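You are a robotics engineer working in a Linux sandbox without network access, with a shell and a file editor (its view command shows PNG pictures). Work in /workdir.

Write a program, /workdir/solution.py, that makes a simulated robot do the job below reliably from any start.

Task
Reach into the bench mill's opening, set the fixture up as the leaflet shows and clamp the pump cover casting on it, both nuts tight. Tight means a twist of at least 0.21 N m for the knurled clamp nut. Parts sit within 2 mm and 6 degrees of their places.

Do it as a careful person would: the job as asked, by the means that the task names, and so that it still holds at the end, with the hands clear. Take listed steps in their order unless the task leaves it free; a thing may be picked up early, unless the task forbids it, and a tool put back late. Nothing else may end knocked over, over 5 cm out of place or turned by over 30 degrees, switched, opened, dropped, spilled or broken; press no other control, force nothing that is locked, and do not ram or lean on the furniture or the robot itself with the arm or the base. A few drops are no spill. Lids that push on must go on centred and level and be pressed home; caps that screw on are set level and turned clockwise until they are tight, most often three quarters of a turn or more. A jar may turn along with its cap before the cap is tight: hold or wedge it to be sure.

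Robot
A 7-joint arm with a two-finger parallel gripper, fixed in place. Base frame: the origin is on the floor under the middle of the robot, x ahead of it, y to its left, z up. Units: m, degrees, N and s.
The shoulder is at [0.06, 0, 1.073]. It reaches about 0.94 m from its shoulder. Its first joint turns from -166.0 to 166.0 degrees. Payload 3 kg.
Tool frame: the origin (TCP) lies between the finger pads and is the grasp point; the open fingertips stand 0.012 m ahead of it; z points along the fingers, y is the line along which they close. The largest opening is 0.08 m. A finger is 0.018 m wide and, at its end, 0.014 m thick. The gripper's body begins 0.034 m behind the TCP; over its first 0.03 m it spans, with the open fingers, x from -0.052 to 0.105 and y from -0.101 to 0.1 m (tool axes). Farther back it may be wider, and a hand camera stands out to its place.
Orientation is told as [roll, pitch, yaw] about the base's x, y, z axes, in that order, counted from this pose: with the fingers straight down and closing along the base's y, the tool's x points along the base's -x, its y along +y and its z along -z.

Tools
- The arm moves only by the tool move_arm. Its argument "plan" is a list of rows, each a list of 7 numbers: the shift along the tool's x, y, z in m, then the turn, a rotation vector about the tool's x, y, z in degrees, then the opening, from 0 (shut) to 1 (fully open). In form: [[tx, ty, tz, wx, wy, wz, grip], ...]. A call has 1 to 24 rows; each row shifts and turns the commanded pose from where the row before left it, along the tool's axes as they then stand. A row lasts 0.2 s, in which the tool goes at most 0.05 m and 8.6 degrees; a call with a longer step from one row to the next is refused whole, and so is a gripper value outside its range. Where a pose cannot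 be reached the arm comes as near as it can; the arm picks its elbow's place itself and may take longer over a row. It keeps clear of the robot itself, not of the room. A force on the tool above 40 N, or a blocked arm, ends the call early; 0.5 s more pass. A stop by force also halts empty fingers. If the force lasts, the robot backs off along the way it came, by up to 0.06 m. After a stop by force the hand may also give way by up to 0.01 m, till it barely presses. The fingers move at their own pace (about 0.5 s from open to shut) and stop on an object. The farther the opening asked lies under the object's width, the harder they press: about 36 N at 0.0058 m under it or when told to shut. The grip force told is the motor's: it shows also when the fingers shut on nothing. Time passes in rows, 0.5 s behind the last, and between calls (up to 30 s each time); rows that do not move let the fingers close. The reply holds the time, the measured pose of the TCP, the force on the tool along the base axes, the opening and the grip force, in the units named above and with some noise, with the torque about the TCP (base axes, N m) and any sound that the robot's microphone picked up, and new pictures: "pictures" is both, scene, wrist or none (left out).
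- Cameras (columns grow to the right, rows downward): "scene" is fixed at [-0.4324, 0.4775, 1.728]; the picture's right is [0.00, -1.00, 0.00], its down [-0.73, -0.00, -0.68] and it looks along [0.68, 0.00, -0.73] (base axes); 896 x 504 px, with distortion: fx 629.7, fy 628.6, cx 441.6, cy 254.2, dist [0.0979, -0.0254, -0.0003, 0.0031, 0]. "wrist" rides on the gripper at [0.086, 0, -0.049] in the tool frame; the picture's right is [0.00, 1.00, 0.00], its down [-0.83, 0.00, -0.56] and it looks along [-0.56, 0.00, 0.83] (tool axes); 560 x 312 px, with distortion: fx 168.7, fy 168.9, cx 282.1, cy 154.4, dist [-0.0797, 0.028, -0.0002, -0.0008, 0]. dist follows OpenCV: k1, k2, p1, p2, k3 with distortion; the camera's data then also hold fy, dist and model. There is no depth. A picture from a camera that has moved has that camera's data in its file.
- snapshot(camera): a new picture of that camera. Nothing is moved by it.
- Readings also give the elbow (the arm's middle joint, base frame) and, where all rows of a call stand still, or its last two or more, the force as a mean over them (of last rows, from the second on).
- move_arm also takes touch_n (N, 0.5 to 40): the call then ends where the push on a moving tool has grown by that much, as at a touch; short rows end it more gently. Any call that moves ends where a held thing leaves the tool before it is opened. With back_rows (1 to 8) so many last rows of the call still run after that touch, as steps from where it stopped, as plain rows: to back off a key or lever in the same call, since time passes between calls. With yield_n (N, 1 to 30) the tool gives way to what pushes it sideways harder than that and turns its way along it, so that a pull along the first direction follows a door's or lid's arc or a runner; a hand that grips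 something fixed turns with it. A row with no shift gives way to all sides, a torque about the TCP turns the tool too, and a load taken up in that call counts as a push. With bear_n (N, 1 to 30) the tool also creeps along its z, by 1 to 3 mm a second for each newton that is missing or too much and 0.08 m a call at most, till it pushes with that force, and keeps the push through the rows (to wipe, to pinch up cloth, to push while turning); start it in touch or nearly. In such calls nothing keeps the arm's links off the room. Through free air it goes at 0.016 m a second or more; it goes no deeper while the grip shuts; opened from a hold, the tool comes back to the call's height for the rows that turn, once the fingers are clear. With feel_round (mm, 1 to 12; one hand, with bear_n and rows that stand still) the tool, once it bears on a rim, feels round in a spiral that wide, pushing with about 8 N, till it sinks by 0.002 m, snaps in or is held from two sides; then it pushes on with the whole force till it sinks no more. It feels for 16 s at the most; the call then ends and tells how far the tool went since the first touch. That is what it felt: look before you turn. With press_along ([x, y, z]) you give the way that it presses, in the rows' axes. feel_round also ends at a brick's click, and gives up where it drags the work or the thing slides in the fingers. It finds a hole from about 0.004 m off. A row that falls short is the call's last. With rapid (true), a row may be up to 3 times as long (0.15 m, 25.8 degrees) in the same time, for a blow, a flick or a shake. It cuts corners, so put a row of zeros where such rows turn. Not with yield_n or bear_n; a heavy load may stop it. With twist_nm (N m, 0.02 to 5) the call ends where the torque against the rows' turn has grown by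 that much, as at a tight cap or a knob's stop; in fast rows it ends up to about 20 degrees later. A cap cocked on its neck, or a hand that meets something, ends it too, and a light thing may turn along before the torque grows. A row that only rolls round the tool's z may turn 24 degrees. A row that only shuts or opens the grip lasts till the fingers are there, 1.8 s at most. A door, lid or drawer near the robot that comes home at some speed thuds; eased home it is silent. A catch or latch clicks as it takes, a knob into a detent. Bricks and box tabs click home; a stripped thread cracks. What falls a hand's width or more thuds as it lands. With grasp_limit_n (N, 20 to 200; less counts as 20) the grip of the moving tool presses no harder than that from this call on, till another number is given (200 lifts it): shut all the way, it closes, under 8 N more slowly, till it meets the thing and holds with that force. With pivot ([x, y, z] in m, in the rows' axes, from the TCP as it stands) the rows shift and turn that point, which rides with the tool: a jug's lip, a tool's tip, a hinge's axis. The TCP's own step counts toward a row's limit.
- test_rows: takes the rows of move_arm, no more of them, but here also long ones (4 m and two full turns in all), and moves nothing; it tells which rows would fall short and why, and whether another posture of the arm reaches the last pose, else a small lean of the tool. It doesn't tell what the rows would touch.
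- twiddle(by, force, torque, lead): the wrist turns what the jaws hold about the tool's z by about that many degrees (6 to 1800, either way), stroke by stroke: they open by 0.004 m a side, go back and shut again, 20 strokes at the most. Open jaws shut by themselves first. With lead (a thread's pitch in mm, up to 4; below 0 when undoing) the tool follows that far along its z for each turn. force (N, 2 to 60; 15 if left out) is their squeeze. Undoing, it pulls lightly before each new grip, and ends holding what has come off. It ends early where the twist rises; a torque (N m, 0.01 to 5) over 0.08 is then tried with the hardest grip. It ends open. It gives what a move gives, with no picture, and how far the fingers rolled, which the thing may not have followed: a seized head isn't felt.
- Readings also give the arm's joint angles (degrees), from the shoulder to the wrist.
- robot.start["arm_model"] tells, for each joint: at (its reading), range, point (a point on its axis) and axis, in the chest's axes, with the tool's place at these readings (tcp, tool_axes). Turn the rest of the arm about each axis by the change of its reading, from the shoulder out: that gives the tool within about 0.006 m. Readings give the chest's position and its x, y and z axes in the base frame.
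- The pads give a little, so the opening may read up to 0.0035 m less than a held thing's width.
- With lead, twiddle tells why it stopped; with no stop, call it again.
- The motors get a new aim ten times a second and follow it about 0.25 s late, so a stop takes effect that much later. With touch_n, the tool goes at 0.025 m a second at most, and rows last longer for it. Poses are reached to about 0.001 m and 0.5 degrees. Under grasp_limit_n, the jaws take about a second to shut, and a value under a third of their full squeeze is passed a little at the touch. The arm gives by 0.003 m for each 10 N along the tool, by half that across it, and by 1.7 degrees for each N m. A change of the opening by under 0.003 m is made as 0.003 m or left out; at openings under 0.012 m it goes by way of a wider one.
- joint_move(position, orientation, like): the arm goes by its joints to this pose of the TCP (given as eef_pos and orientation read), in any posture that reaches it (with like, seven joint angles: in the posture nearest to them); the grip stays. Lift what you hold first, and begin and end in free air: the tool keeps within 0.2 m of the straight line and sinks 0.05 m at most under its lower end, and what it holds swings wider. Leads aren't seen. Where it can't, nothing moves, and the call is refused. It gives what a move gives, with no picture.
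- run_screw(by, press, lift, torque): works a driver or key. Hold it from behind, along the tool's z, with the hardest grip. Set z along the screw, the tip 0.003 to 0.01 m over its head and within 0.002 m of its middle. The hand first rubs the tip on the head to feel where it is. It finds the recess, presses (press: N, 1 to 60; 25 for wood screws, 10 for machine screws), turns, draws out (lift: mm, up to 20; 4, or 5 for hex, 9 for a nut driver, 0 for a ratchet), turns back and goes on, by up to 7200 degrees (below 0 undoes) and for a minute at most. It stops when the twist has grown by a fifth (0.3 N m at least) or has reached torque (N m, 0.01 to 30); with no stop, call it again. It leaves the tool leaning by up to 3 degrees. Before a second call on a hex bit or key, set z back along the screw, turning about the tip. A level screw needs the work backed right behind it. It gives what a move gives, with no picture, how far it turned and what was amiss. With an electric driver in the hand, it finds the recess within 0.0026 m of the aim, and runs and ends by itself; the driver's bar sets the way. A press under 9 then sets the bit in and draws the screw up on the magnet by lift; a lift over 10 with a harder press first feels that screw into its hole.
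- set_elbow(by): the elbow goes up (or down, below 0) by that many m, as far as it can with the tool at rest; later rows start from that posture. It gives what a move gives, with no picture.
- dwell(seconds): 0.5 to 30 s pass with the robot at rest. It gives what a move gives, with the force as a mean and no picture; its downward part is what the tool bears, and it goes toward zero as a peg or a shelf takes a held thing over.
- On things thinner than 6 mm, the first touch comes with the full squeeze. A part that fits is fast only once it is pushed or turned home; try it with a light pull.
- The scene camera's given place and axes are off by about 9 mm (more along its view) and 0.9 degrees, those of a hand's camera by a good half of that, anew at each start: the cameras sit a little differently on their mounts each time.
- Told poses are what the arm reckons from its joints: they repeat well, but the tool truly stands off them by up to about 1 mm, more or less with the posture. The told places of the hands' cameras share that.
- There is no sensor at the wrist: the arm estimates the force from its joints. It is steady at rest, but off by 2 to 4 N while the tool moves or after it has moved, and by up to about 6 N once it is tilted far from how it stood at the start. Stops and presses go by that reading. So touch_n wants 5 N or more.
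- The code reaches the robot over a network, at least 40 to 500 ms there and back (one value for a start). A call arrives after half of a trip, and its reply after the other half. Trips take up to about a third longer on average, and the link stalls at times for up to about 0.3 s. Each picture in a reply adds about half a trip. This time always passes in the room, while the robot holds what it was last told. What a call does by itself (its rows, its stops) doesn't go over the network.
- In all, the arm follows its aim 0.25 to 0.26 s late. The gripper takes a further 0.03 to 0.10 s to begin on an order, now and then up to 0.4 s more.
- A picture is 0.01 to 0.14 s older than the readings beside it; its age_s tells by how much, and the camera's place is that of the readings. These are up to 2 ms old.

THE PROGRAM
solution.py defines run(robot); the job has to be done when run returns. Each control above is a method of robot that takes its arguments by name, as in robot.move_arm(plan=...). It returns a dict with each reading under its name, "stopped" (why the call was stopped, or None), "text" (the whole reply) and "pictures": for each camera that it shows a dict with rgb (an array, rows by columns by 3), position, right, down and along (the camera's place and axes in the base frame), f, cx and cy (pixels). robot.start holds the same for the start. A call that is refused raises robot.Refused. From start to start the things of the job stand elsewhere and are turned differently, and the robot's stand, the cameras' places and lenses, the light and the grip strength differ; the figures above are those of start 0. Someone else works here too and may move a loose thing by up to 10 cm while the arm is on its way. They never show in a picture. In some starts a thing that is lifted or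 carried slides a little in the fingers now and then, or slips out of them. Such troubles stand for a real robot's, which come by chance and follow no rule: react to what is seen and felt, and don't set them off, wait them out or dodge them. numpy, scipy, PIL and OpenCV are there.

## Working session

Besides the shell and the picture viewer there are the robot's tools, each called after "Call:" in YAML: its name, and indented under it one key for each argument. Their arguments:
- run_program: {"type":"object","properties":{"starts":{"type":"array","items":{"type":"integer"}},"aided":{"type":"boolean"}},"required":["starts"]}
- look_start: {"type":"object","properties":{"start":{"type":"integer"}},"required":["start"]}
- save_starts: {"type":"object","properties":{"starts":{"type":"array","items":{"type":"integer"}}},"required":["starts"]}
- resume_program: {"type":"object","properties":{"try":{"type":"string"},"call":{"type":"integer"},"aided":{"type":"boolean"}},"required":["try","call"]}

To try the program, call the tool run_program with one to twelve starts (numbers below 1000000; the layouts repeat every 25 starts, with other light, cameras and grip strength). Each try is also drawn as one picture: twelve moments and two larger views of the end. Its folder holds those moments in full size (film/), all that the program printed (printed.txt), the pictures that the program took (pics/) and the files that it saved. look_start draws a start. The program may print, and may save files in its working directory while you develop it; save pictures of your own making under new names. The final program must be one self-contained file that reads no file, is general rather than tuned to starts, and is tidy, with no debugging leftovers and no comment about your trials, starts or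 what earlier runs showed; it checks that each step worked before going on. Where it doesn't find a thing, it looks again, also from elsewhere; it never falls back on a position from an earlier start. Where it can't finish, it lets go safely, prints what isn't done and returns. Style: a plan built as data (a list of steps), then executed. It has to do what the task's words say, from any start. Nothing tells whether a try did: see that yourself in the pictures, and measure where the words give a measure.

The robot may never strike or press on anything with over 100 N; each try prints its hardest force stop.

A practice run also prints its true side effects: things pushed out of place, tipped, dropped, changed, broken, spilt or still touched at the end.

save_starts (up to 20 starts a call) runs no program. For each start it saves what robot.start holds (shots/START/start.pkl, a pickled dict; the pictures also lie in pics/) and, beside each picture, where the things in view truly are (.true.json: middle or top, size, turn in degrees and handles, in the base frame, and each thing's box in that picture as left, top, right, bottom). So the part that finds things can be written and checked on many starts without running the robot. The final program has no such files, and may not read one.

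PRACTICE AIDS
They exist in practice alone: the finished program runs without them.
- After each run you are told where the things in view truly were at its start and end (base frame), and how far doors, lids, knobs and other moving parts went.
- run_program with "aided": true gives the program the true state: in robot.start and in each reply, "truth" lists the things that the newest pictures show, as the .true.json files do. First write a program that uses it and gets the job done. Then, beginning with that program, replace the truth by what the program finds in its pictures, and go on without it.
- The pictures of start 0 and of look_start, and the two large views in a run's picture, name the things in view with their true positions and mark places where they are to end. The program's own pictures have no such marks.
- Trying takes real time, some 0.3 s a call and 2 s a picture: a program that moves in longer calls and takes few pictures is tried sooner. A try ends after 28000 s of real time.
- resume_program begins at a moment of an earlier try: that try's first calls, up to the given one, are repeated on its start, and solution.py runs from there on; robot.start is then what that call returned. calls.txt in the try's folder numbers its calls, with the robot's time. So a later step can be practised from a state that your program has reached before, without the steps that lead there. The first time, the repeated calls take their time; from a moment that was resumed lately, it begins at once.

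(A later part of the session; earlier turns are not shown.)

```bash
cd /workdir/dev/src; cat g_vision.py h_hand.py
```

```text
# ---------------------------------------------------------------- matching shapes to pictures

FREE = np.array([0.01, 0.01, 0.01, 0.3, 0.3, 0.3])
LEVEL = FREE * [1, 1, 1e-5, 1e-5, 1e-5, 1]
STEPS = np.arange(-12, 13) / 12
COMPASS = circle(1.0, 0.0, 16)[:8]


class Outline:
    """The edges of a posed shape that a view should show, and the picture's edges near them."""

    def __init__(self, shape, pose, view, blockers, search):
        eye = apply(inverse(pose), view.eye)
        middle, span, one, other = shape.edges.swapaxes(0, 1)
        facing = [((eye - middle) * normal).sum(1) > 0 for normal in (one, other)]
        rim = facing[0] != facing[1]
        keep = np.flatnonzero(rim | (facing[0] & facing[1] & shape.edge_sharp))
        keep = keep[~shape.solids.hide(eye, middle[keep])]
        points = apply(pose, middle[keep])
        shown = view.frames(points) & ~blockers.hide(view.eye, points)
        self.share = shown.mean() if len(shown) else 0.0
        keep, self.points = keep[shown], points[shown]
        if len(keep) < 8:
            self.share = 0.0
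            return
        pixels = view.project(self.points)
        self.lens = np.stack([view.project(self.points + 1e-4 * axis) - pixels
                              for axis in np.eye(3)], 2) / 1e-4
        along = np.einsum("nij,nj->ni", self.lens, span[keep] @ pose[:3, :3].T)
        outward = unit(one[keep] + other[keep])
        across = unit(along) @ [[0, 1], [-1, 0]]
        side = np.einsum("ni,nij,nj->n", across, self.lens, outward @ pose[:3, :3].T)
        across *= np.where(side < 0, -1, 1)[:, None]
        self.pull = np.einsum("ni,nij->nj", across, self.lens)
        self.weight = np.linalg.norm(along, axis=1) * np.where(rim[keep], 1.0, 0.6)
        self.offsets = STEPS * max(3.0, search * np.median(np.linalg.norm(self.pull, axis=1)))
        lines = pixels[:, None] + self.offsets[:, None] * across[:, None]
        self.likely = self.edge_profile(view, lines, across)
        if shape.painted:
            beyond = middle[keep] + 0.0008 * outward
            outer = rim[keep] & shape.edge_painted[keep] & ~shape.painted.hide(eye, 2 * beyond - eye)
            inner_ink, outer_ink = (read(view.inks[shape.colour], lines + way * across[:, None])
                                    for way in (-2, 2))
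            fits = inner_ink * (1 - 0.6 * outer_ink)
            self.likely *= np.where(outer[:, None], 0.15 + 0.85 * fits, 1)

    def edge_profile(self, view, lines, across):
        """Along each line, how surely an edge of the right direction crosses there."""
        x, y = (read(slope, lines) for slope in view.slopes)
        c, s = across.T[:, :, None, None]
        power = np.maximum(((x * c + y * s) ** 2 - (y * c - x * s) ** 2).sum(2), 1e-6)
        width = 2 * int(np.ceil(1.0 / (self.offsets[1] - self.offsets[0]))) + 1
        return power / (power + 1) * (power / ndimage.maximum_filter1d(power, width, 1)) ** 4

    def agreement(self):
        near = np.exp(-0.5 * (self.offsets / 0.8) ** 2)
        return (self.likely * near).max(1)


class Matcher:
    """Fits poses of a shape to the edges in some views."""

    def __init__(self, world, shape, views, hiding=()):
        self.shape, self.views = shape, views
        fixed = world.solids.each + [planes for part in hiding for planes in part.planes()]
        self.blockers = [Solids(view.hand + fixed) for view in views]

    def outlines(self, pose, search):
        outlines = [Outline(self.shape, pose, view, blockers, search)
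                    for view, blockers in zip(self.views, self.blockers)]
        return [outline for outline in outlines if outline.share > 0.15]

    def score(self, pose):
        """The share of the shape's edges that the pictures bear out, on all of its sides."""
        outlines = self.outlines(pose, 0.0)
        if not outlines:
            return 0.0
        shares = np.array([o.share for o in outlines])
        pulls = [(unit(o.pull) @ COMPASS.T) ** 2 * o.weight[:, None] / o.weight.sum() for o in outlines]
        borne = np.array([o.agreement() @ p for o, p in zip(outlines, pulls)])
        shown = np.array([p.sum(0) for p in pulls])
        weakest_side = np.min(shares @ borne / (shares @ shown))
        each_view = np.exp(np.average(np.log(borne.sum(1) / shown.sum(1) + 0.01), weights=shares))
        return float((weakest_side + each_view) / 2 * min(1.0, shares.sum() / 0.6))

    def refine(self, pose, freedom, searches, axes=np.eye(3)):
        """Moves a pose onto the pictures' edges; freedom gives its play along and about axes."""
        for search in searches:
            outlines = self.outlines(pose, search)
            if not outlines:
                break
            middle = apply(pose, self.shape.middle)
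            lever = np.vstack([np.c_[o.pull @ axes, np.cross(o.points - middle, o.pull) @ axes]
                               for o in outlines]) * freedom
            likely = np.vstack([o.likely for o in outlines])
            offsets = np.vstack([np.tile(o.offsets, (len(o.likely), 1)) for o in outlines])
            weight = np.concatenate([o.weight for o in outlines])
            step = np.zeros(6)
            for spread in (0.6, 0.45, 0.35, 0.28, 0.22, 0.22):
                sigma = spread * offsets[:, -1:]
                belief = likely * np.exp(-0.5 * ((offsets - (lever @ step)[:, None]) / sigma) ** 2)
                total = belief.sum(1) + 1e-9
                trust = weight * total / (total + 0.5) / sigma[:, 0] ** 2
                aim = (belief * offsets).sum(1) / total
                step = np.linalg.solve((lever.T * trust) @ lever + 4 * np.eye(6), lever.T @ (trust * aim))
            move = (step * freedom).reshape(2, 3) @ axes.T
            pose = shift(middle + move[0]) @ twist(move[1]) @ shift(-middle) @ pose
        return pose


def posed(shape, middle, yaw=0.0, tilt=0.0, roll=0.0):
    return shift(middle) @ turn(Z, yaw) @ turn(Y, tilt) @ turn(X, roll) @ shift(-shape.middle)


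def set_on(shape, pose, floor):
    """The pose moved up or down until the shape's lowest point is at a height."""
    return shift(0, 0, floor - apply(pose, shape.corners)[:, 2].min()) @ pose


def uneven(world, point, radius, others=()):
    """Whether anything near a point could keep a part from resting level."""
    around = np.vstack([point + circle(radius * k, 0, 16) for k in (0.5, 1.0)])
    return bool(np.ptp(world.floor_under(around)) > 0 or abs(point[1] - BENCH_RIGHT) < radius
                or any(part.distance(around).min() < 0.002 for part in others))


def resting_poses(world, shape, point):
    """How a shape might rest at a point: pairs of a pose and the play that it has."""
    floors = set(world.floor_under(point + circle(0.007, 0, 8)).tolist())
    if shape is WASHER:
        floors = {peg[2] for peg in world.pegs if np.linalg.norm((peg - point)[:2]) < 0.01} or floors
    yaws = range(0, 360, 30 if shape.spins else 20)
    level, leaning = [(0, 0, 0)] if shape.spins else [(yaw, 0, 0) for yaw in yaws], []
    if shape in (PAD, PIN, POST, NUT):
        level += [(yaw, 90, 0) for yaw in yaws] + [(0, 180, 0)] * (shape in (PAD, NUT))
    if shape is CLAMP:
        level += [(yaw, 0, 90) for yaw in yaws]
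    if shape is NUT and uneven(world, point, shape.reach):
        leaning = [(yaw, tilt, 0) for yaw in range(0, 360, 45) for tilt in (45, 135)]
    if shape is CLAMP and uneven(world, point, shape.reach):
        leaning = [(yaw, 0, roll) for yaw in yaws for roll in (-35, 35)]
    return [(set_on(shape, posed(shape, point, *angles), floor), freedom) for floor in floors
            for group, freedom in ((level, LEVEL), (leaning, FREE)) for angles in group]


def match(world, shape, point, views, others=()):
    """The part of a shape that best explains the pictures near a point."""
    matcher = Matcher(world, shape, views, [part for part in others if part.distance(point) < 0.08])
    wide = max(0.007, shape.reach / 2.5)
    trials = [(matcher.refine(pose, freedom, [wide, wide / 2]), freedom)
              for pose, freedom in resting_poses(world, shape, point)]
    trials.sort(key=lambda trial: -matcher.score(trial[0]))
    found = []
    for pose, freedom in trials[:4]:
        pose = matcher.refine(pose, freedom, [wide, 0.003, 0.0])
        if freedom is LEVEL:
            found.append(Part(shape, pose, matcher.score(pose), level=True))
        if shape is not WASHER and uneven(world, apply(pose, shape.middle), shape.reach, others):
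            pose = matcher.refine(pose, FREE, [0.006, 0.003, 0.0, 0.0])
            afloat = abs(world.distance(apply(pose, shape.points)).min())
            found.append(Part(shape, pose, matcher.score(pose) - 20 * max(0, afloat - 0.003)))
    best = max(found, key=lambda part: part.score)
    plain = [part for part in found if part.level and (part.score > best.score - 0.03 or (
        np.linalg.norm(part.middle - best.middle) < 0.0025
        and angle_between(part.pose[:, 2], best.pose[:, 2]) < 3.5))]
    return max(plain, key=lambda part: part.score, default=best)


def ink_maps(world, views, grid):
    """For each colour, how well the views agree that it is at each point of a grid."""
    sums, weights = {}, np.full(grid.shape[:2], 10.0)
    for view in views:
        distance = np.linalg.norm(grid - view.eye, axis=-1)
        shown = view.frames(grid) & (distance < 0.4)
        if shown.any():
            shown[shown] = ~Solids(view.hand + world.solids.each).hide(view.eye, grid[shown])
        weight = shown / np.maximum(distance, 0.2) ** 4
        weights += weight
        for colour, ink in view.inks.items():
            sums[colour] = sums.get(colour, 0) + weight * view.sample(ink, grid)
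    return {colour: np.float32(total / weights) for colour, total in sums.items()}


def blobs(ink, grid, size):
    """Points of a grid where an ink gathers in spots of about a size, the clearest first."""
    cells = size / (grid[1, 0, 0] - grid[0, 0, 0])
    near, around = (cv2.GaussianBlur(ink, (0, 0), cells * k) for k in (0.6, 1.8))
    spots = near - 0.7 * around
    peaks = (spots == ndimage.maximum_filter(spots, int(cells) * 2 + 3)) & (spots > 0.04)
    return grid[peaks][np.argsort(-spots[peaks])]


def best_views(world, views, point, count=3):
    """The nearest views that show a point."""
    shown = [view for view in views if view.frames(point)
             and not Solids(view.hand + world.solids.each).hide(view.eye, point)[0]]
    return sorted(shown, key=lambda view: np.linalg.norm(view.eye - point))[:count]


def find_boards(world, views):
    """Fits the two loose parts boards, which lie left and right of the mill."""
    world.boards = []
    world.rebuild()
    grid = level_grid(np.arange(-0.33, 0.14, 0.005), np.arange(-0.56, 0.56, 0.005), BOARD_Z)
    white = cv2.GaussianBlur(ink_maps(world, views, grid)["white"], (0, 0), 10)
    for shape, side in ((LEFT_BOARD, 1), (RIGHT_BOARD, -1)):
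        point = grid.reshape(-1, 3)[np.argmax(white * (side * grid[..., 1] > MILL_SIDE))]
        matcher = Matcher(world, shape, best_views(world, views, point, 4))
        poses = [matcher.refine(shift(point[0], point[1], BENCH_Z) @ turn(Z, yaw), LEVEL,
                                [0.03, 0.02, 0.008, 0.003, 0.0]) for yaw in range(-45, 46, 15)]
        pose = max(poses, key=matcher.score)
        if matcher.score(pose) > 0.2:
            world.boards.append(Part(shape, pose, matcher.score(pose)))
    world.rebuild()


def find_parts(world, views, kept, inside_mill):
    """All the kit's parts that the views show, besides some that are known already."""
    grid = level_grid(np.arange(-0.29, 0.2, 0.003), np.arange(-0.58, 0.62, 0.003), 0.0)
    floor = world.floor_under(grid)
    grid[..., 2] = floor + 0.012
    inks = ink_maps(world, views, grid)
    searched = ((floor <= BOARD_Z) | inside_mill) & (grid[..., 0] > BENCH_FRONT)
    parts = list(kept)
    for shape, count in KIT.items():
        wanted = count - sum(part.shape is shape for part in parts)
        points = blobs(inks[shape.colour] * searched, grid, shape.reach / 2.5 if shape.painted else 0.006)
        if shape is WASHER:
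            points = [peg + 0.005 * Z for peg in world.pegs] + list(points[:12] if inside_mill else [])
        points = [p for p in points if all(part.distance(p) > 0.004 for part in parts)]
        found = []
        for point in points[:wanted * (5 if shape.painted else 12) + 2]:
            if sum(part.score > SURE[shape] for part in found) >= wanted:
                break
            if all(part.distance(point) > 0.002 for part in found):
                found.append(match(world, shape, point, best_views(world, views, point), parts))
        for part in sorted(found, key=lambda part: -part.score):
            clear = all(other.distance(part.points()).min() > -0.003 and other.distance(part.middle) > 0
                        for other in parts)
            if wanted > 0 and part.score > LIKELY[shape] and clear:
                parts.append(part)
                wanted -= 1
    return parts


SURE = {shape: 0.5 if shape.painted else 2 for shape in KIT}
LIKELY = {shape: 0.1 for shape in KIT}


# ---------------------------------------------------------------- moving

class Lost(Trouble):
    """The held part has left the fingers."""


class Hand:
    """The robot's tool, moved in the station frame along ways that are checked first."""

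    def __init__(self, robot, world):
        self.robot, self.world = robot, world
        self.reply = robot.start
        self.arm = Arm(robot.start)
        self.rig = Rig(np.eye(4))
        self.rig.told_mount = inverse(self.pose) @ self.view_of(robot.start, "wrist").told
        self.grip = 1.0
        self.held = None
        self.in_hand = None

    @property
    def pose(self):
        pose = shift(self.reply["eef_pos"])
        pose[:3, :3] = Rotation.from_euler("xyz", self.reply["orientation"], degrees=True).as_matrix()
        return self.rig.base @ pose @ FINGERS_DOWN

    @property
    def joints(self):
        return np.array(self.reply["joint angles"], float)

    @property
    def opening(self):
        return self.reply["finger_gap"]

    @property
    def force(self):
        return self.rig.base[:3, :3] @ self.reply["force"]

    def view_of(self, reply, camera):
        view = View(reply["pictures"][camera], self.rig, camera == "wrist")
        view.opening = self.opening
        return view

    def look(self, camera="wrist"):
        return self.view_of(self.robot.snapshot(camera=camera), camera)

    def call(self, control, **arguments):
        self.reply = getattr(self.robot, control)(**arguments)
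        return self.reply["stopped"]

    def rows_to(self, poses):
        rows, last = [], self.pose
        for pose in poses:
            step = inverse(last) @ pose
            rows.append([*step[:3, 3].tolist(), *np.degrees(rotvec_of(step)).tolist(), self.grip])
            last = pose
        return rows

    def line(self, goal, step=0.03, **options):
        """Goes straight to a pose; gives why it stopped early, or None."""
        while True:
            distance, angle = gap_between(self.pose, goal)
            count = int(max(distance / step, angle / 8)) + 1
            rows = self.rows_to(between(self.pose, goal, count)[:24])
            stopped = self.call("move_arm", plan=rows, **options)
            if stopped or count <= 24:
                return stopped

    def set_opening(self, opening, **options):
        self.grip = float(np.clip(opening / FULL_OPENING, 0, 1))
        return self.call("move_arm", plan=[[0, 0, 0, 0, 0, 0, self.grip]], **options)

    def posture(self, poses):
        """Joint angles for poses, and their room to the joint limits."""
        self.arm.base = self.rig.base
        return self.arm.solve(poses)

    def link_room(self, joints):
        self.arm.base = self.rig.base
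        return (self.world.distance(self.arm.spheres(joints)) - self.arm.radii).min(1)

    def room_along(self, postures):
        """The room of hand, links and held part at each of some postures."""
        links = self.link_room(postures)
        poses = self.arm.tools(postures)
        room = np.minimum(links, self.world.hand_room(poses, self.opening, (self.held,)))
        if self.held:
            room = np.minimum(room, self.world.part_room(self.held, poses @ self.in_hand))
        return room

    def way_is_free(self, postures, margin):
        """Whether joint moves through postures keep a margin, or what room their ends have."""
        steps = [np.linspace(a, b, int(np.abs(b - a).max() / 1.5) + 3)
                 for a, b in zip(postures, postures[1:])]
        way = np.vstack(steps)
        room = self.room_along(way)
        tools = self.arm.tools(way)
        if tools[:, 2, 3].min() < min(tools[0, 2, 3], tools[-1, 2, 3]) - 0.04:
            return False
        needed = np.full(len(way), margin)
        for end in (0, -1):
            gone = np.linalg.norm(tools[:, :3, 3] - tools[end, :3, 3], axis=1)
            needed = np.minimum(needed, max(room[end] - 0.002, 0.0005) + 0.25 * gone)
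        return bool((room >= needed)[1:].all())

    def ways_to(self, goal):
        """Lists of poses by which to reach a goal, the plainest first."""
        def raised(pose, z, back):
            return shift(-back, 0, max(z - pose[2, 3], 0.02)) @ pose
        start = self.pose
        yield [goal]
        for z in (0.0, 0.86, 0.93, 1.0, 1.08):
            for back in (0.0, 0.07):
                over_start, over_goal = raised(start, z, back), raised(goal, z, back)
                yield [over_goal, goal]
                yield [over_start, goal]
                yield [over_start, over_goal, goal]
                middle = (over_start[:3, 3] + over_goal[:3, 3]) / 2
                middle[0] = min(middle[0], -0.1)
                yield [over_start, hand_at(middle + 0.03 * Z), over_goal, goal]

    def travel(self, goal):
        """Goes through free air to a pose, in the elbow-up posture."""
        refused = 0
        for margin in (0.02, 0.008):
            for way in self.ways_to(goal):
                postures, limits = self.posture(way)
                if limits.min() < 0.5 or not self.way_is_free([self.joints, *postures], margin):
                    continue
                try:
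                    for pose, joints in zip(way, postures):
                        self.swing(pose, joints)
                    return
                except self.robot.Refused:
                    refused += 1
                    if refused > 5:
                        break
        raise Trouble("no free way for the arm")

    def swing(self, pose, joints):
        local = inverse(self.rig.base) @ pose @ FINGERS_DOWN
        angles = Rotation.from_matrix(local[:3, :3]).as_euler("xyz", degrees=True)
        stopped = self.call("joint_move", position=local[:3, 3].tolist(),
                            orientation=angles.tolist(), like=joints.tolist())
        if stopped:
            raise Trouble(f"the arm was stopped on its way: {stopped}")

    def viewpoints(self, target, distance, away_from=None, steepest=0.0):
        """Tool poses from which the hand camera sees a point, the best first."""
        poses, costs = [], []
        mount = self.rig.mount
        for yaw in range(-120, 181, 20):
            for pitch in (-15, 0, 17, 34):
                for slant in (-20, 0, 12):
                    pose = hand_at((0, 0, 0), yaw, pitch)
                    sight = (pose @ mount @ turn(X, -slant))[:3, 2]
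                    pose[:3, 3] = target - distance * sight - (pose @ mount)[:3, 3]
                    cost = abs(angle_between(sight, -Z) - steepest) / 25 + abs(slant) / 40
                    if away_from is not None:
                        cost += max(0, 45 - angle_between(sight, away_from)) / 8
                    poses.append(pose)
                    costs.append(cost)
        poses, costs = np.array(poses), np.array(costs)
        good = ~self.world.solids.hide(target, (poses @ mount)[:, :3, 3])
        poses, costs = poses[good], costs[good]
        if not len(poses):
            return []
        joints, limits = self.posture(poses)
        room = np.minimum(self.world.hand_room(poses, self.opening), self.link_room(joints))
        costs += np.abs(joints - self.joints).max(1) / 90 + np.maximum(0, 15 - limits) / 15
        return [poses[k] for k in np.argsort(costs) if limits[k] > 3 and room[k] > 0.012]

    def look_at(self, target, distance, away_from=None, steepest=0.0):
        """A picture of a point from about a distance, or from farther off if need be."""
        for farther in (0.0, 0.04, 0.09, 0.16):
            for pose in self.viewpoints(np.asarray(target), distance + farther, away_from, steepest)[:3]:
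                try:
                    self.travel(pose)
                    return self.look()
                except Trouble:
                    continue
        raise Trouble("no place to look from")


PLATE_VIEWS = [((-0.07, 0.0, 0.98), 0, 0), ((-0.03, 0.02, 0.94), 55, -12),
               ((-0.04, 0.0, 0.93), 0, 22), ((-0.03, -0.02, 0.94), -55, -12),
               ((-0.04, 0.0, 0.925), 0, -5)]


def spot_plate(hand):
    """Finds the plate roughly, turning the hand and looking again until it shows."""
    views = [hand.view_of(hand.robot.start, camera) for camera in ("wrist", "scene")]
    for turns in range(8):
        for view in views:
            score, plate = find_plate(view)
            if score > 5.0:
                hand.rig.base = inverse(plate) @ hand.rig.base
                return
        place = hand.pose[:3, 3]
        toward = unit((place - hand.arm.shoulder) * (1, 1, 0))
        swing = turn(Z, (0, 30, -60, -30, 120, 30, -180, 90)[turns])
        place = hand.arm.shoulder + 0.33 * swing[:3, :3] @ toward + 0.12 * Z
        hand.line(hand_at(place, heading_of(place - hand.arm.shoulder)))
        views = [hand.look("wrist"), hand.look("scene")]
    raise GiveUp("the fixture plate was not found")


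def take_bearings(hand):
    """Finds the fixture plate exactly and calibrates the hand camera on its rings."""
    spot_plate(hand)
    for attempt in range(3):
        views = []
        for place, yaw, pitch in PLATE_VIEWS:
            hand.travel(hand_at(np.add(place, 0.015 * attempt * Z), yaw + 8 * attempt, pitch))
            views.append(hand.look())
            score, plate = find_plate(views[0]) if len(views) == 1 else (0, None)
            if score > 5.0:
                hand.rig.base = inverse(plate) @ hand.rig.base
        rings, error = calibrate(hand.rig, views)
        if rings >= 20 and error < 0.3:
            return views
    raise GiveUp("the fixture plate could not be measured")
```

```bash
cd /workdir/dev; cat ds.py t_fit.py t_det.py x_collect.py t_pin2.py build.py | cut -c1-220
```

```text
from lib import *
import pickle,glob
SH={s.name:s for s in (PAD,PIN,POST,NUT,WASHER,CLAMP,CASTING)}
def load(path):
    D=pickle.load(open(path+'/log.pkl','rb')); rig=Rig(*D['rig']); out=[]
    for e in D['log']:
        v=View(e['pic'],rig); v.opening=e['opening']; v.tag=e['tag']; v.part=e.get('part'); v.truth=e.get('truth') or []; out.append(v)
    return rig,out,D
def tpos(rig,t): return apply(rig.base,t['centre'])
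RUNS=sorted(glob.glob('/workdir/runs/010_*'))
def u8(a,g=0.75): return (255*(np.clip(a,0,255)/255.)**g).astype(np.uint8)
def save(name,im): cv2.imwrite('/workdir/v/'+name,np.ascontiguousarray(im[...,::-1] if im.ndim==3 else im))
def sheet(ims,n):
    ims=list(ims)+[ims[0]*0]*(-len(ims)%n); return np.vstack([np.hstack(ims[i:i+n]) for i in range(0,len(ims),n)])
from ds import *
import time
def world_of(rig,D):
    W=World()
    for t in D['truth']:
        if t['name']=='parts board':
            W.boards.append(Part(LEFT_BOARD if t['size'][1]>0.2 else RIGHT_BOARD,rig.base@shift(*t['centre'][:2],BENCH_Z)@turn(Z,t['yaw']+90)))
    W.rebuild(); return W
def bench_ref(V):
    g=level_grid(np.arange(-0.24,0.12,0.02),np.arange(0.42,0.55,0.02),BENCH_Z).reshape(-1,3)
    return np.median(np.vstack([np.log(v.sample(v.rgb,g[None])[0][v.frames(g)]+12) for v in V[:8]]),0)
def draw(v,shape,pose,bl,r=40,k=4):
    c=v.project(apply(pose,shape.middle)); im=u8(cv2.resize(cv2.getRectSubPix(v.rgb,(2*r,2*r),tuple(map(float,c))),None,fx=k,fy=k,interpolation=cv2.INTER_CUBIC))
    o=Outline(shape,pose,v,bl,0)
    if o.share:
        for p,a in zip((v.project(o.points)-c+r)*k-0.5,o.agreement()): cv2.circle(im,(int(round(p[0])),int(round(p[1]))),0 if k<3 else 1,(int(255*(1-a)),int(255*a),255 if a<.3 else 0),-1)
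    return im
if __name__=='__main__':
  E={}; ims=[]
  for r in RUNS:
    rig,V,D=load(r); W=world_of(rig,D); rig.bench_colour=bench_ref(V)
    for i,v in enumerate(V):
        if v.tag!='near' or v.part['tilt']: continue
        vs=[v]+([V[i+1]] if i+1<len(V) and V[i+1].tag=='near2' else []); t=v.part; s=SH[t['name']]
        if not any(u['name']==t['name'] and np.linalg.norm(np.subtract(u['centre'],t['centre']))<0.002 for u in vs[-1].truth): continue
        M=Matcher(W,s,vs); p=tpos(rig,t); p[2]=t['foot_top_z'][0]
        best=None
        for dy in ((0,180) if s is CLAMP else (0,90,180,270) if s is CASTING else (0,)):
            P0=shift(p)@turn(Z,t['yaw']+heading_of(rig.base[:,0])+dy)
            t0=time.time(); P=M.refine(shift(0.002,-0.002,0)@P0,LEVEL,(0.006,0.003,0.001)); dt=time.time()-t0; sc=M.score(P)
            if best is None or sc>best[0]: best=sc,P,dy
        sc,P,dy=best; F=M.refine(P,FREE,(0.002,0.001,0.001))
        E.setdefault(s.name,[]).append([*(P[:2,3]-p[:2])*1000,sc,M.score(F),lean_of(F),(apply(F,s.middle)-apply(P,s.middle))[2]*1000,dt*1000,dy])
        if len(E[s.name]) in (1,9): ims+=[draw(u,s,P,b,*((96,1.5) if s in(CLAMP,CASTING) else (36,4))) for u,b in zip(vs,M.blockers)]
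  np.set_printoptions(linewidth=200,suppress=True)
  for k,a in E.items():
    a=np.array(a); print(f'{k:20s}',len(a),'mean',a.mean(0).round(2),'sd',a.std(0).round(2)[:6],'maxerr',np.hypot(a[:,0],a[:,1]).max().round(1),'minscore',a[:,2].min().round(2))
  save('a.png',sheet(ims,6))
from t_fit import *
import sys,lib
from multiprocessing import Pool
cv2.setNumThreads(1)
def one(r):
    rig,V,D=load(r); rig.bench_colour=bench_ref(V); W=World(); vs=[v for v in V if v.tag=='survey']
    T={}
    for v in vs:
        for t in v.truth: T[t['name'],tuple(np.round(t['centre'],2))]=t
    T=list(T.values())
    def near(p):
        c=[(np.linalg.norm(tpos(rig,t)-p.middle),i) for i,t in enumerate(T) if t['name']==p.shape.name]
        d,i=min(c) if c else (1,0); return d,T[i]
    allm=[]; m0=match
    def rec(*a,**k):
        p=m0(*a,**k); allm.append(p); return p
    lib.match=rec
    t0=time.time(); find_boards(W,vs); t1=time.time(); P=find_parts(W,vs,[],False); t2=time.time()
    out=f'{r[-3:]} {t1-t0:.0f}+{t2-t1:.0f}s n={len(P)} boards '+' '.join(f'{b.score:.2f}/{np.linalg.norm((tpos(rig,near(b)[1])-b.middle)[:2])*1e3:.0f}' for b in W.boards)
    S={}
    for p in allm:
        d,t=near(p); good=d<0.007
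        S.setdefault(p.shape.name,[]).append((p.score,good,p in P,d))
        if p in P and (not good or abs(lean_of(p.pose)-t['tilt'])>8): out+=f"\n    {p.shape.name} {p.middle.round(3)} d={d*1e3:.0f} sc={p.score:.2f} lean {lean_of(p.pose):.0f} vs {t['tilt']}"
    ims=[]
    for p in allm:
        d,t=near(p)
        if (p in P and (d>0.007 or abs(lean_of(p.pose)-t['tilt'])>8)) or (d>0.02 and p.score>0.4):
            bv=best_views(W,vs,p.middle); M=Matcher(W,p.shape,bv)
            row=[draw(u,p.shape,p.pose,b,*((64,2.5) if p.shape in(CLAMP,CASTING) else (32,5))) for u,b in zip(bv,M.blockers)][:1]
            for im in row: im=cv2.resize(im,(240,240),interpolation=cv2.INTER_AREA); cv2.putText(im,f'{r[-3:]} {p.score:.2f} {p in P}',(2,14),0,0.5,(255,255,0),1); ims.append(im)
    S['ims']=ims
    return out,S
if __name__=='__main__':
    A={}
    with Pool(2) as pool:
        for out,S in pool.imap(one,RUNS):
            print(out,flush=True)
            for k in S: A.setdefault(k,[]).extend(S[k])
    ims=A.pop('ims'); ims and save('a.png',sheet(ims[:24],6))
    for k,a in A.items():
        a=np.array(a); print(k,'true',np.sort(a[(a[:,1]>0)&(a[:,2]>0),0])[:5].round(2),np.median(a[a[:,1]>0,0]).round(2),'false',np.sort(a[a[:,3]>0.02,0])[::-1][:6].round(2),len(a))
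import pickle
SURVEY=[(-0.21,-0.1),(-0.17,-0.32),(0.04,-0.33),(-0.21,0.08),(-0.17,0.27),(0.03,0.29),(0.0,0.46),(-0.18,0.46)]
def run(robot):
    W=World(); h=Hand(robot,W); log=[]; T={}
    raw=robot.snapshot
    class R:
        def __getattr__(s,k): return getattr(robot,k)
        def snapshot(s,camera):
            r=raw(camera=camera); s.last=r
            for t in r.get('truth',[]): T[(t['name'],tuple(np.round(t['centre'],2)))]=t
            return r
    h.robot=R()
    def keep(tag,v,part=None):
        p=h.robot.last['pictures']['wrist']
        log.append(dict(tag=tag,pic={k:p[k] for k in p},opening=v.opening,truth=h.robot.last.get('truth'),part=part,joints=h.joints))
    views=take_bearings(h)
    for y in SURVEY:
        try: keep('survey',h.look_at((*y,BOARD_Z+0.005),0.22,None,10))
        except Trouble as e: print('survey',y,e)
    print('survey done',h.reply['time'])
    S={s.name:s for s in (PAD,PIN,POST,NUT,WASHER,CLAMP,CASTING)}
    TT=[]
    for t in T.values():
        if t['name'] in S and not any(u['name']==t['name'] and np.linalg.norm(np.subtract(u['centre'],t['centre']))<0.005 for u in TT): TT.append(t)
    print(len(TT),'parts')
    for t in TT:
        s=S[t['name']]; W.parts.append(Part(s,h.rig.base@shift(t['centre'])@turn(Z,t['yaw']+(90 if s is CASTING else 0))@shift(-s.middle)))
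    for p,t in sorted(zip(W.parts,TT),key=lambda a:-a[0].middle[1]):
        try:
            v=h.look_at(p.middle,0.13,None,15); keep('near',v,t)
            if p.shape is not WASHER: keep('near2',h.look_at(p.middle,0.13,p.middle-v.pose[:3,3],30),t)
        except Trouble as e: print(t['name'],p.middle,e)
    pickle.dump(dict(log=log,rig=(h.rig.told_mount,h.rig.base,h.rig.camera_error),truth=list(T.values()),start=robot.start),open('log.pkl','wb'))
from t_fit import *
from multiprocessing import Pool
cv2.setNumThreads(1)
def variants(v):
    s=np.sqrt(v.rgb+10); sm=cv2.GaussianBlur(s,(0,0),0.8)
    med=np.sqrt(np.float32(cv2.medianBlur(v.rgb.astype(np.uint8),25))+10)
    d=sm-med; other=cv2.dilate(np.maximum(v.inks['brass'],v.inks['red']),np.ones((9,9)))
    c=v.inks['steel']; cb=cv2.dilate(c,np.ones((7,7)))
    an=ramp(np.linalg.norm(d,axis=2),0.4,2.0); br=ramp(d.mean(2),0.2,1.2)
    ng=ramp((d[...,0]+d[...,2])/2-d[...,1],0.05,0.3)
    blk=cv2.dilate(v.inks['black'],np.ones((5,5)))
    return dict(c=c*(1-other),an=an*cb*(1-other),anb=an*cb*(1-other)*(1-blk),br=br*cb*(1-other),mix=(c+2*np.maximum(br,0.5*an)*cb)/3*(1-other),ng=(ng+br)/2*cb*(1-other))
def one(r):
    rig,V,D=load(r); rig.bench_colour=bench_ref(V); W=World(); vs=[v for v in V if v.tag=='survey']; find_boards(W,vs)
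    T={(t['name'],tuple(np.round(t['centre'],2))):t for v in vs for t in v.truth}
    g=level_grid(np.arange(-0.125,0.125,0.0005),np.arange(-0.075,0.075,0.0005),0.015); v=best_views(W,vs,W.boards[0].middle+0.01*Z)[0]
    im=cv2.GaussianBlur(v.sample(v.rgb,apply(W.boards[0].pose,g)).mean(2),(0,0),4); H=g[(im==ndimage.minimum_filter(im,31))&(im<0.5*np.median(im))&(abs(g[...,1])<0.06)&(abs(g[...,0])<0.11)][:,:2]
    holes=apply(W.boards[0].pose,[(x,y,0.027) for x,y in [(-0.0255,0.03),(-0.0255,-0.03),(0.034,0.03),(0.034,-0.03),(0.094,0),(0.094,0.045),(0.094,-0.045)]])
    grid = level_grid(np.arange(-0.29, 0.2, 0.003), np.arange(-0.58, 0.62, 0.003), 0.0); floor = W.floor_under(grid); grid[..., 2] = floor + 0.012
    for v in vs: v.inks=variants(v)
    ink=ink_maps(W,vs,grid); R={}
    oth=[tpos(rig,t) for t in T.values() if t['name'] in SH and 'pin' not in t['name']]+list(holes); rad=[SH[t['name']].reach for t in T.values() if t['name'] in SH and 'pin' not in t['name']]+[0.009]*7
    for k in ink:
        m=ink[k]*((floor<=BOARD_Z)&(grid[...,0]>BENCH_FRONT)); pts=blobs(m,grid,0.009)
        pts=np.array([p for p in pts if (np.linalg.norm((oth-p)[:,:2],axis=1)>np.array(rad)*0.9).all()]).reshape(-1,3)
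        for t in T.values():
            if 'pin' in t['name']:
                d=np.linalg.norm((pts-tpos(rig,t))[:,:2],axis=1); j=np.flatnonzero(d<0.016); R.setdefault(k,[]).append(f'{j[0]}/{d[j[0]]*1e3:.0f}' if len(j) else 'X')
    return R,H
if __name__=='__main__':
    A={}
    with Pool(2) as pool:
        for i,(R,H) in enumerate(pool.imap(one,RUNS)):
            if i in(2,3,4): print((H*1e3).round(1).tolist())
            for k in R: A.setdefault(k,[]).extend(R[k])
    for k in A: print(k,' '.join(A[k]))
import glob,sys
src=''.join(open(f).read() for f in sorted(glob.glob('/workdir/dev/src/*.py')))
open('/workdir/dev/lib.py','w').write(src)
out=src+''.join('\n'+open(f).read() for f in sys.argv[1:])
open('/workdir/solution.py','w').write(out.rstrip('\n')+'\n')
```

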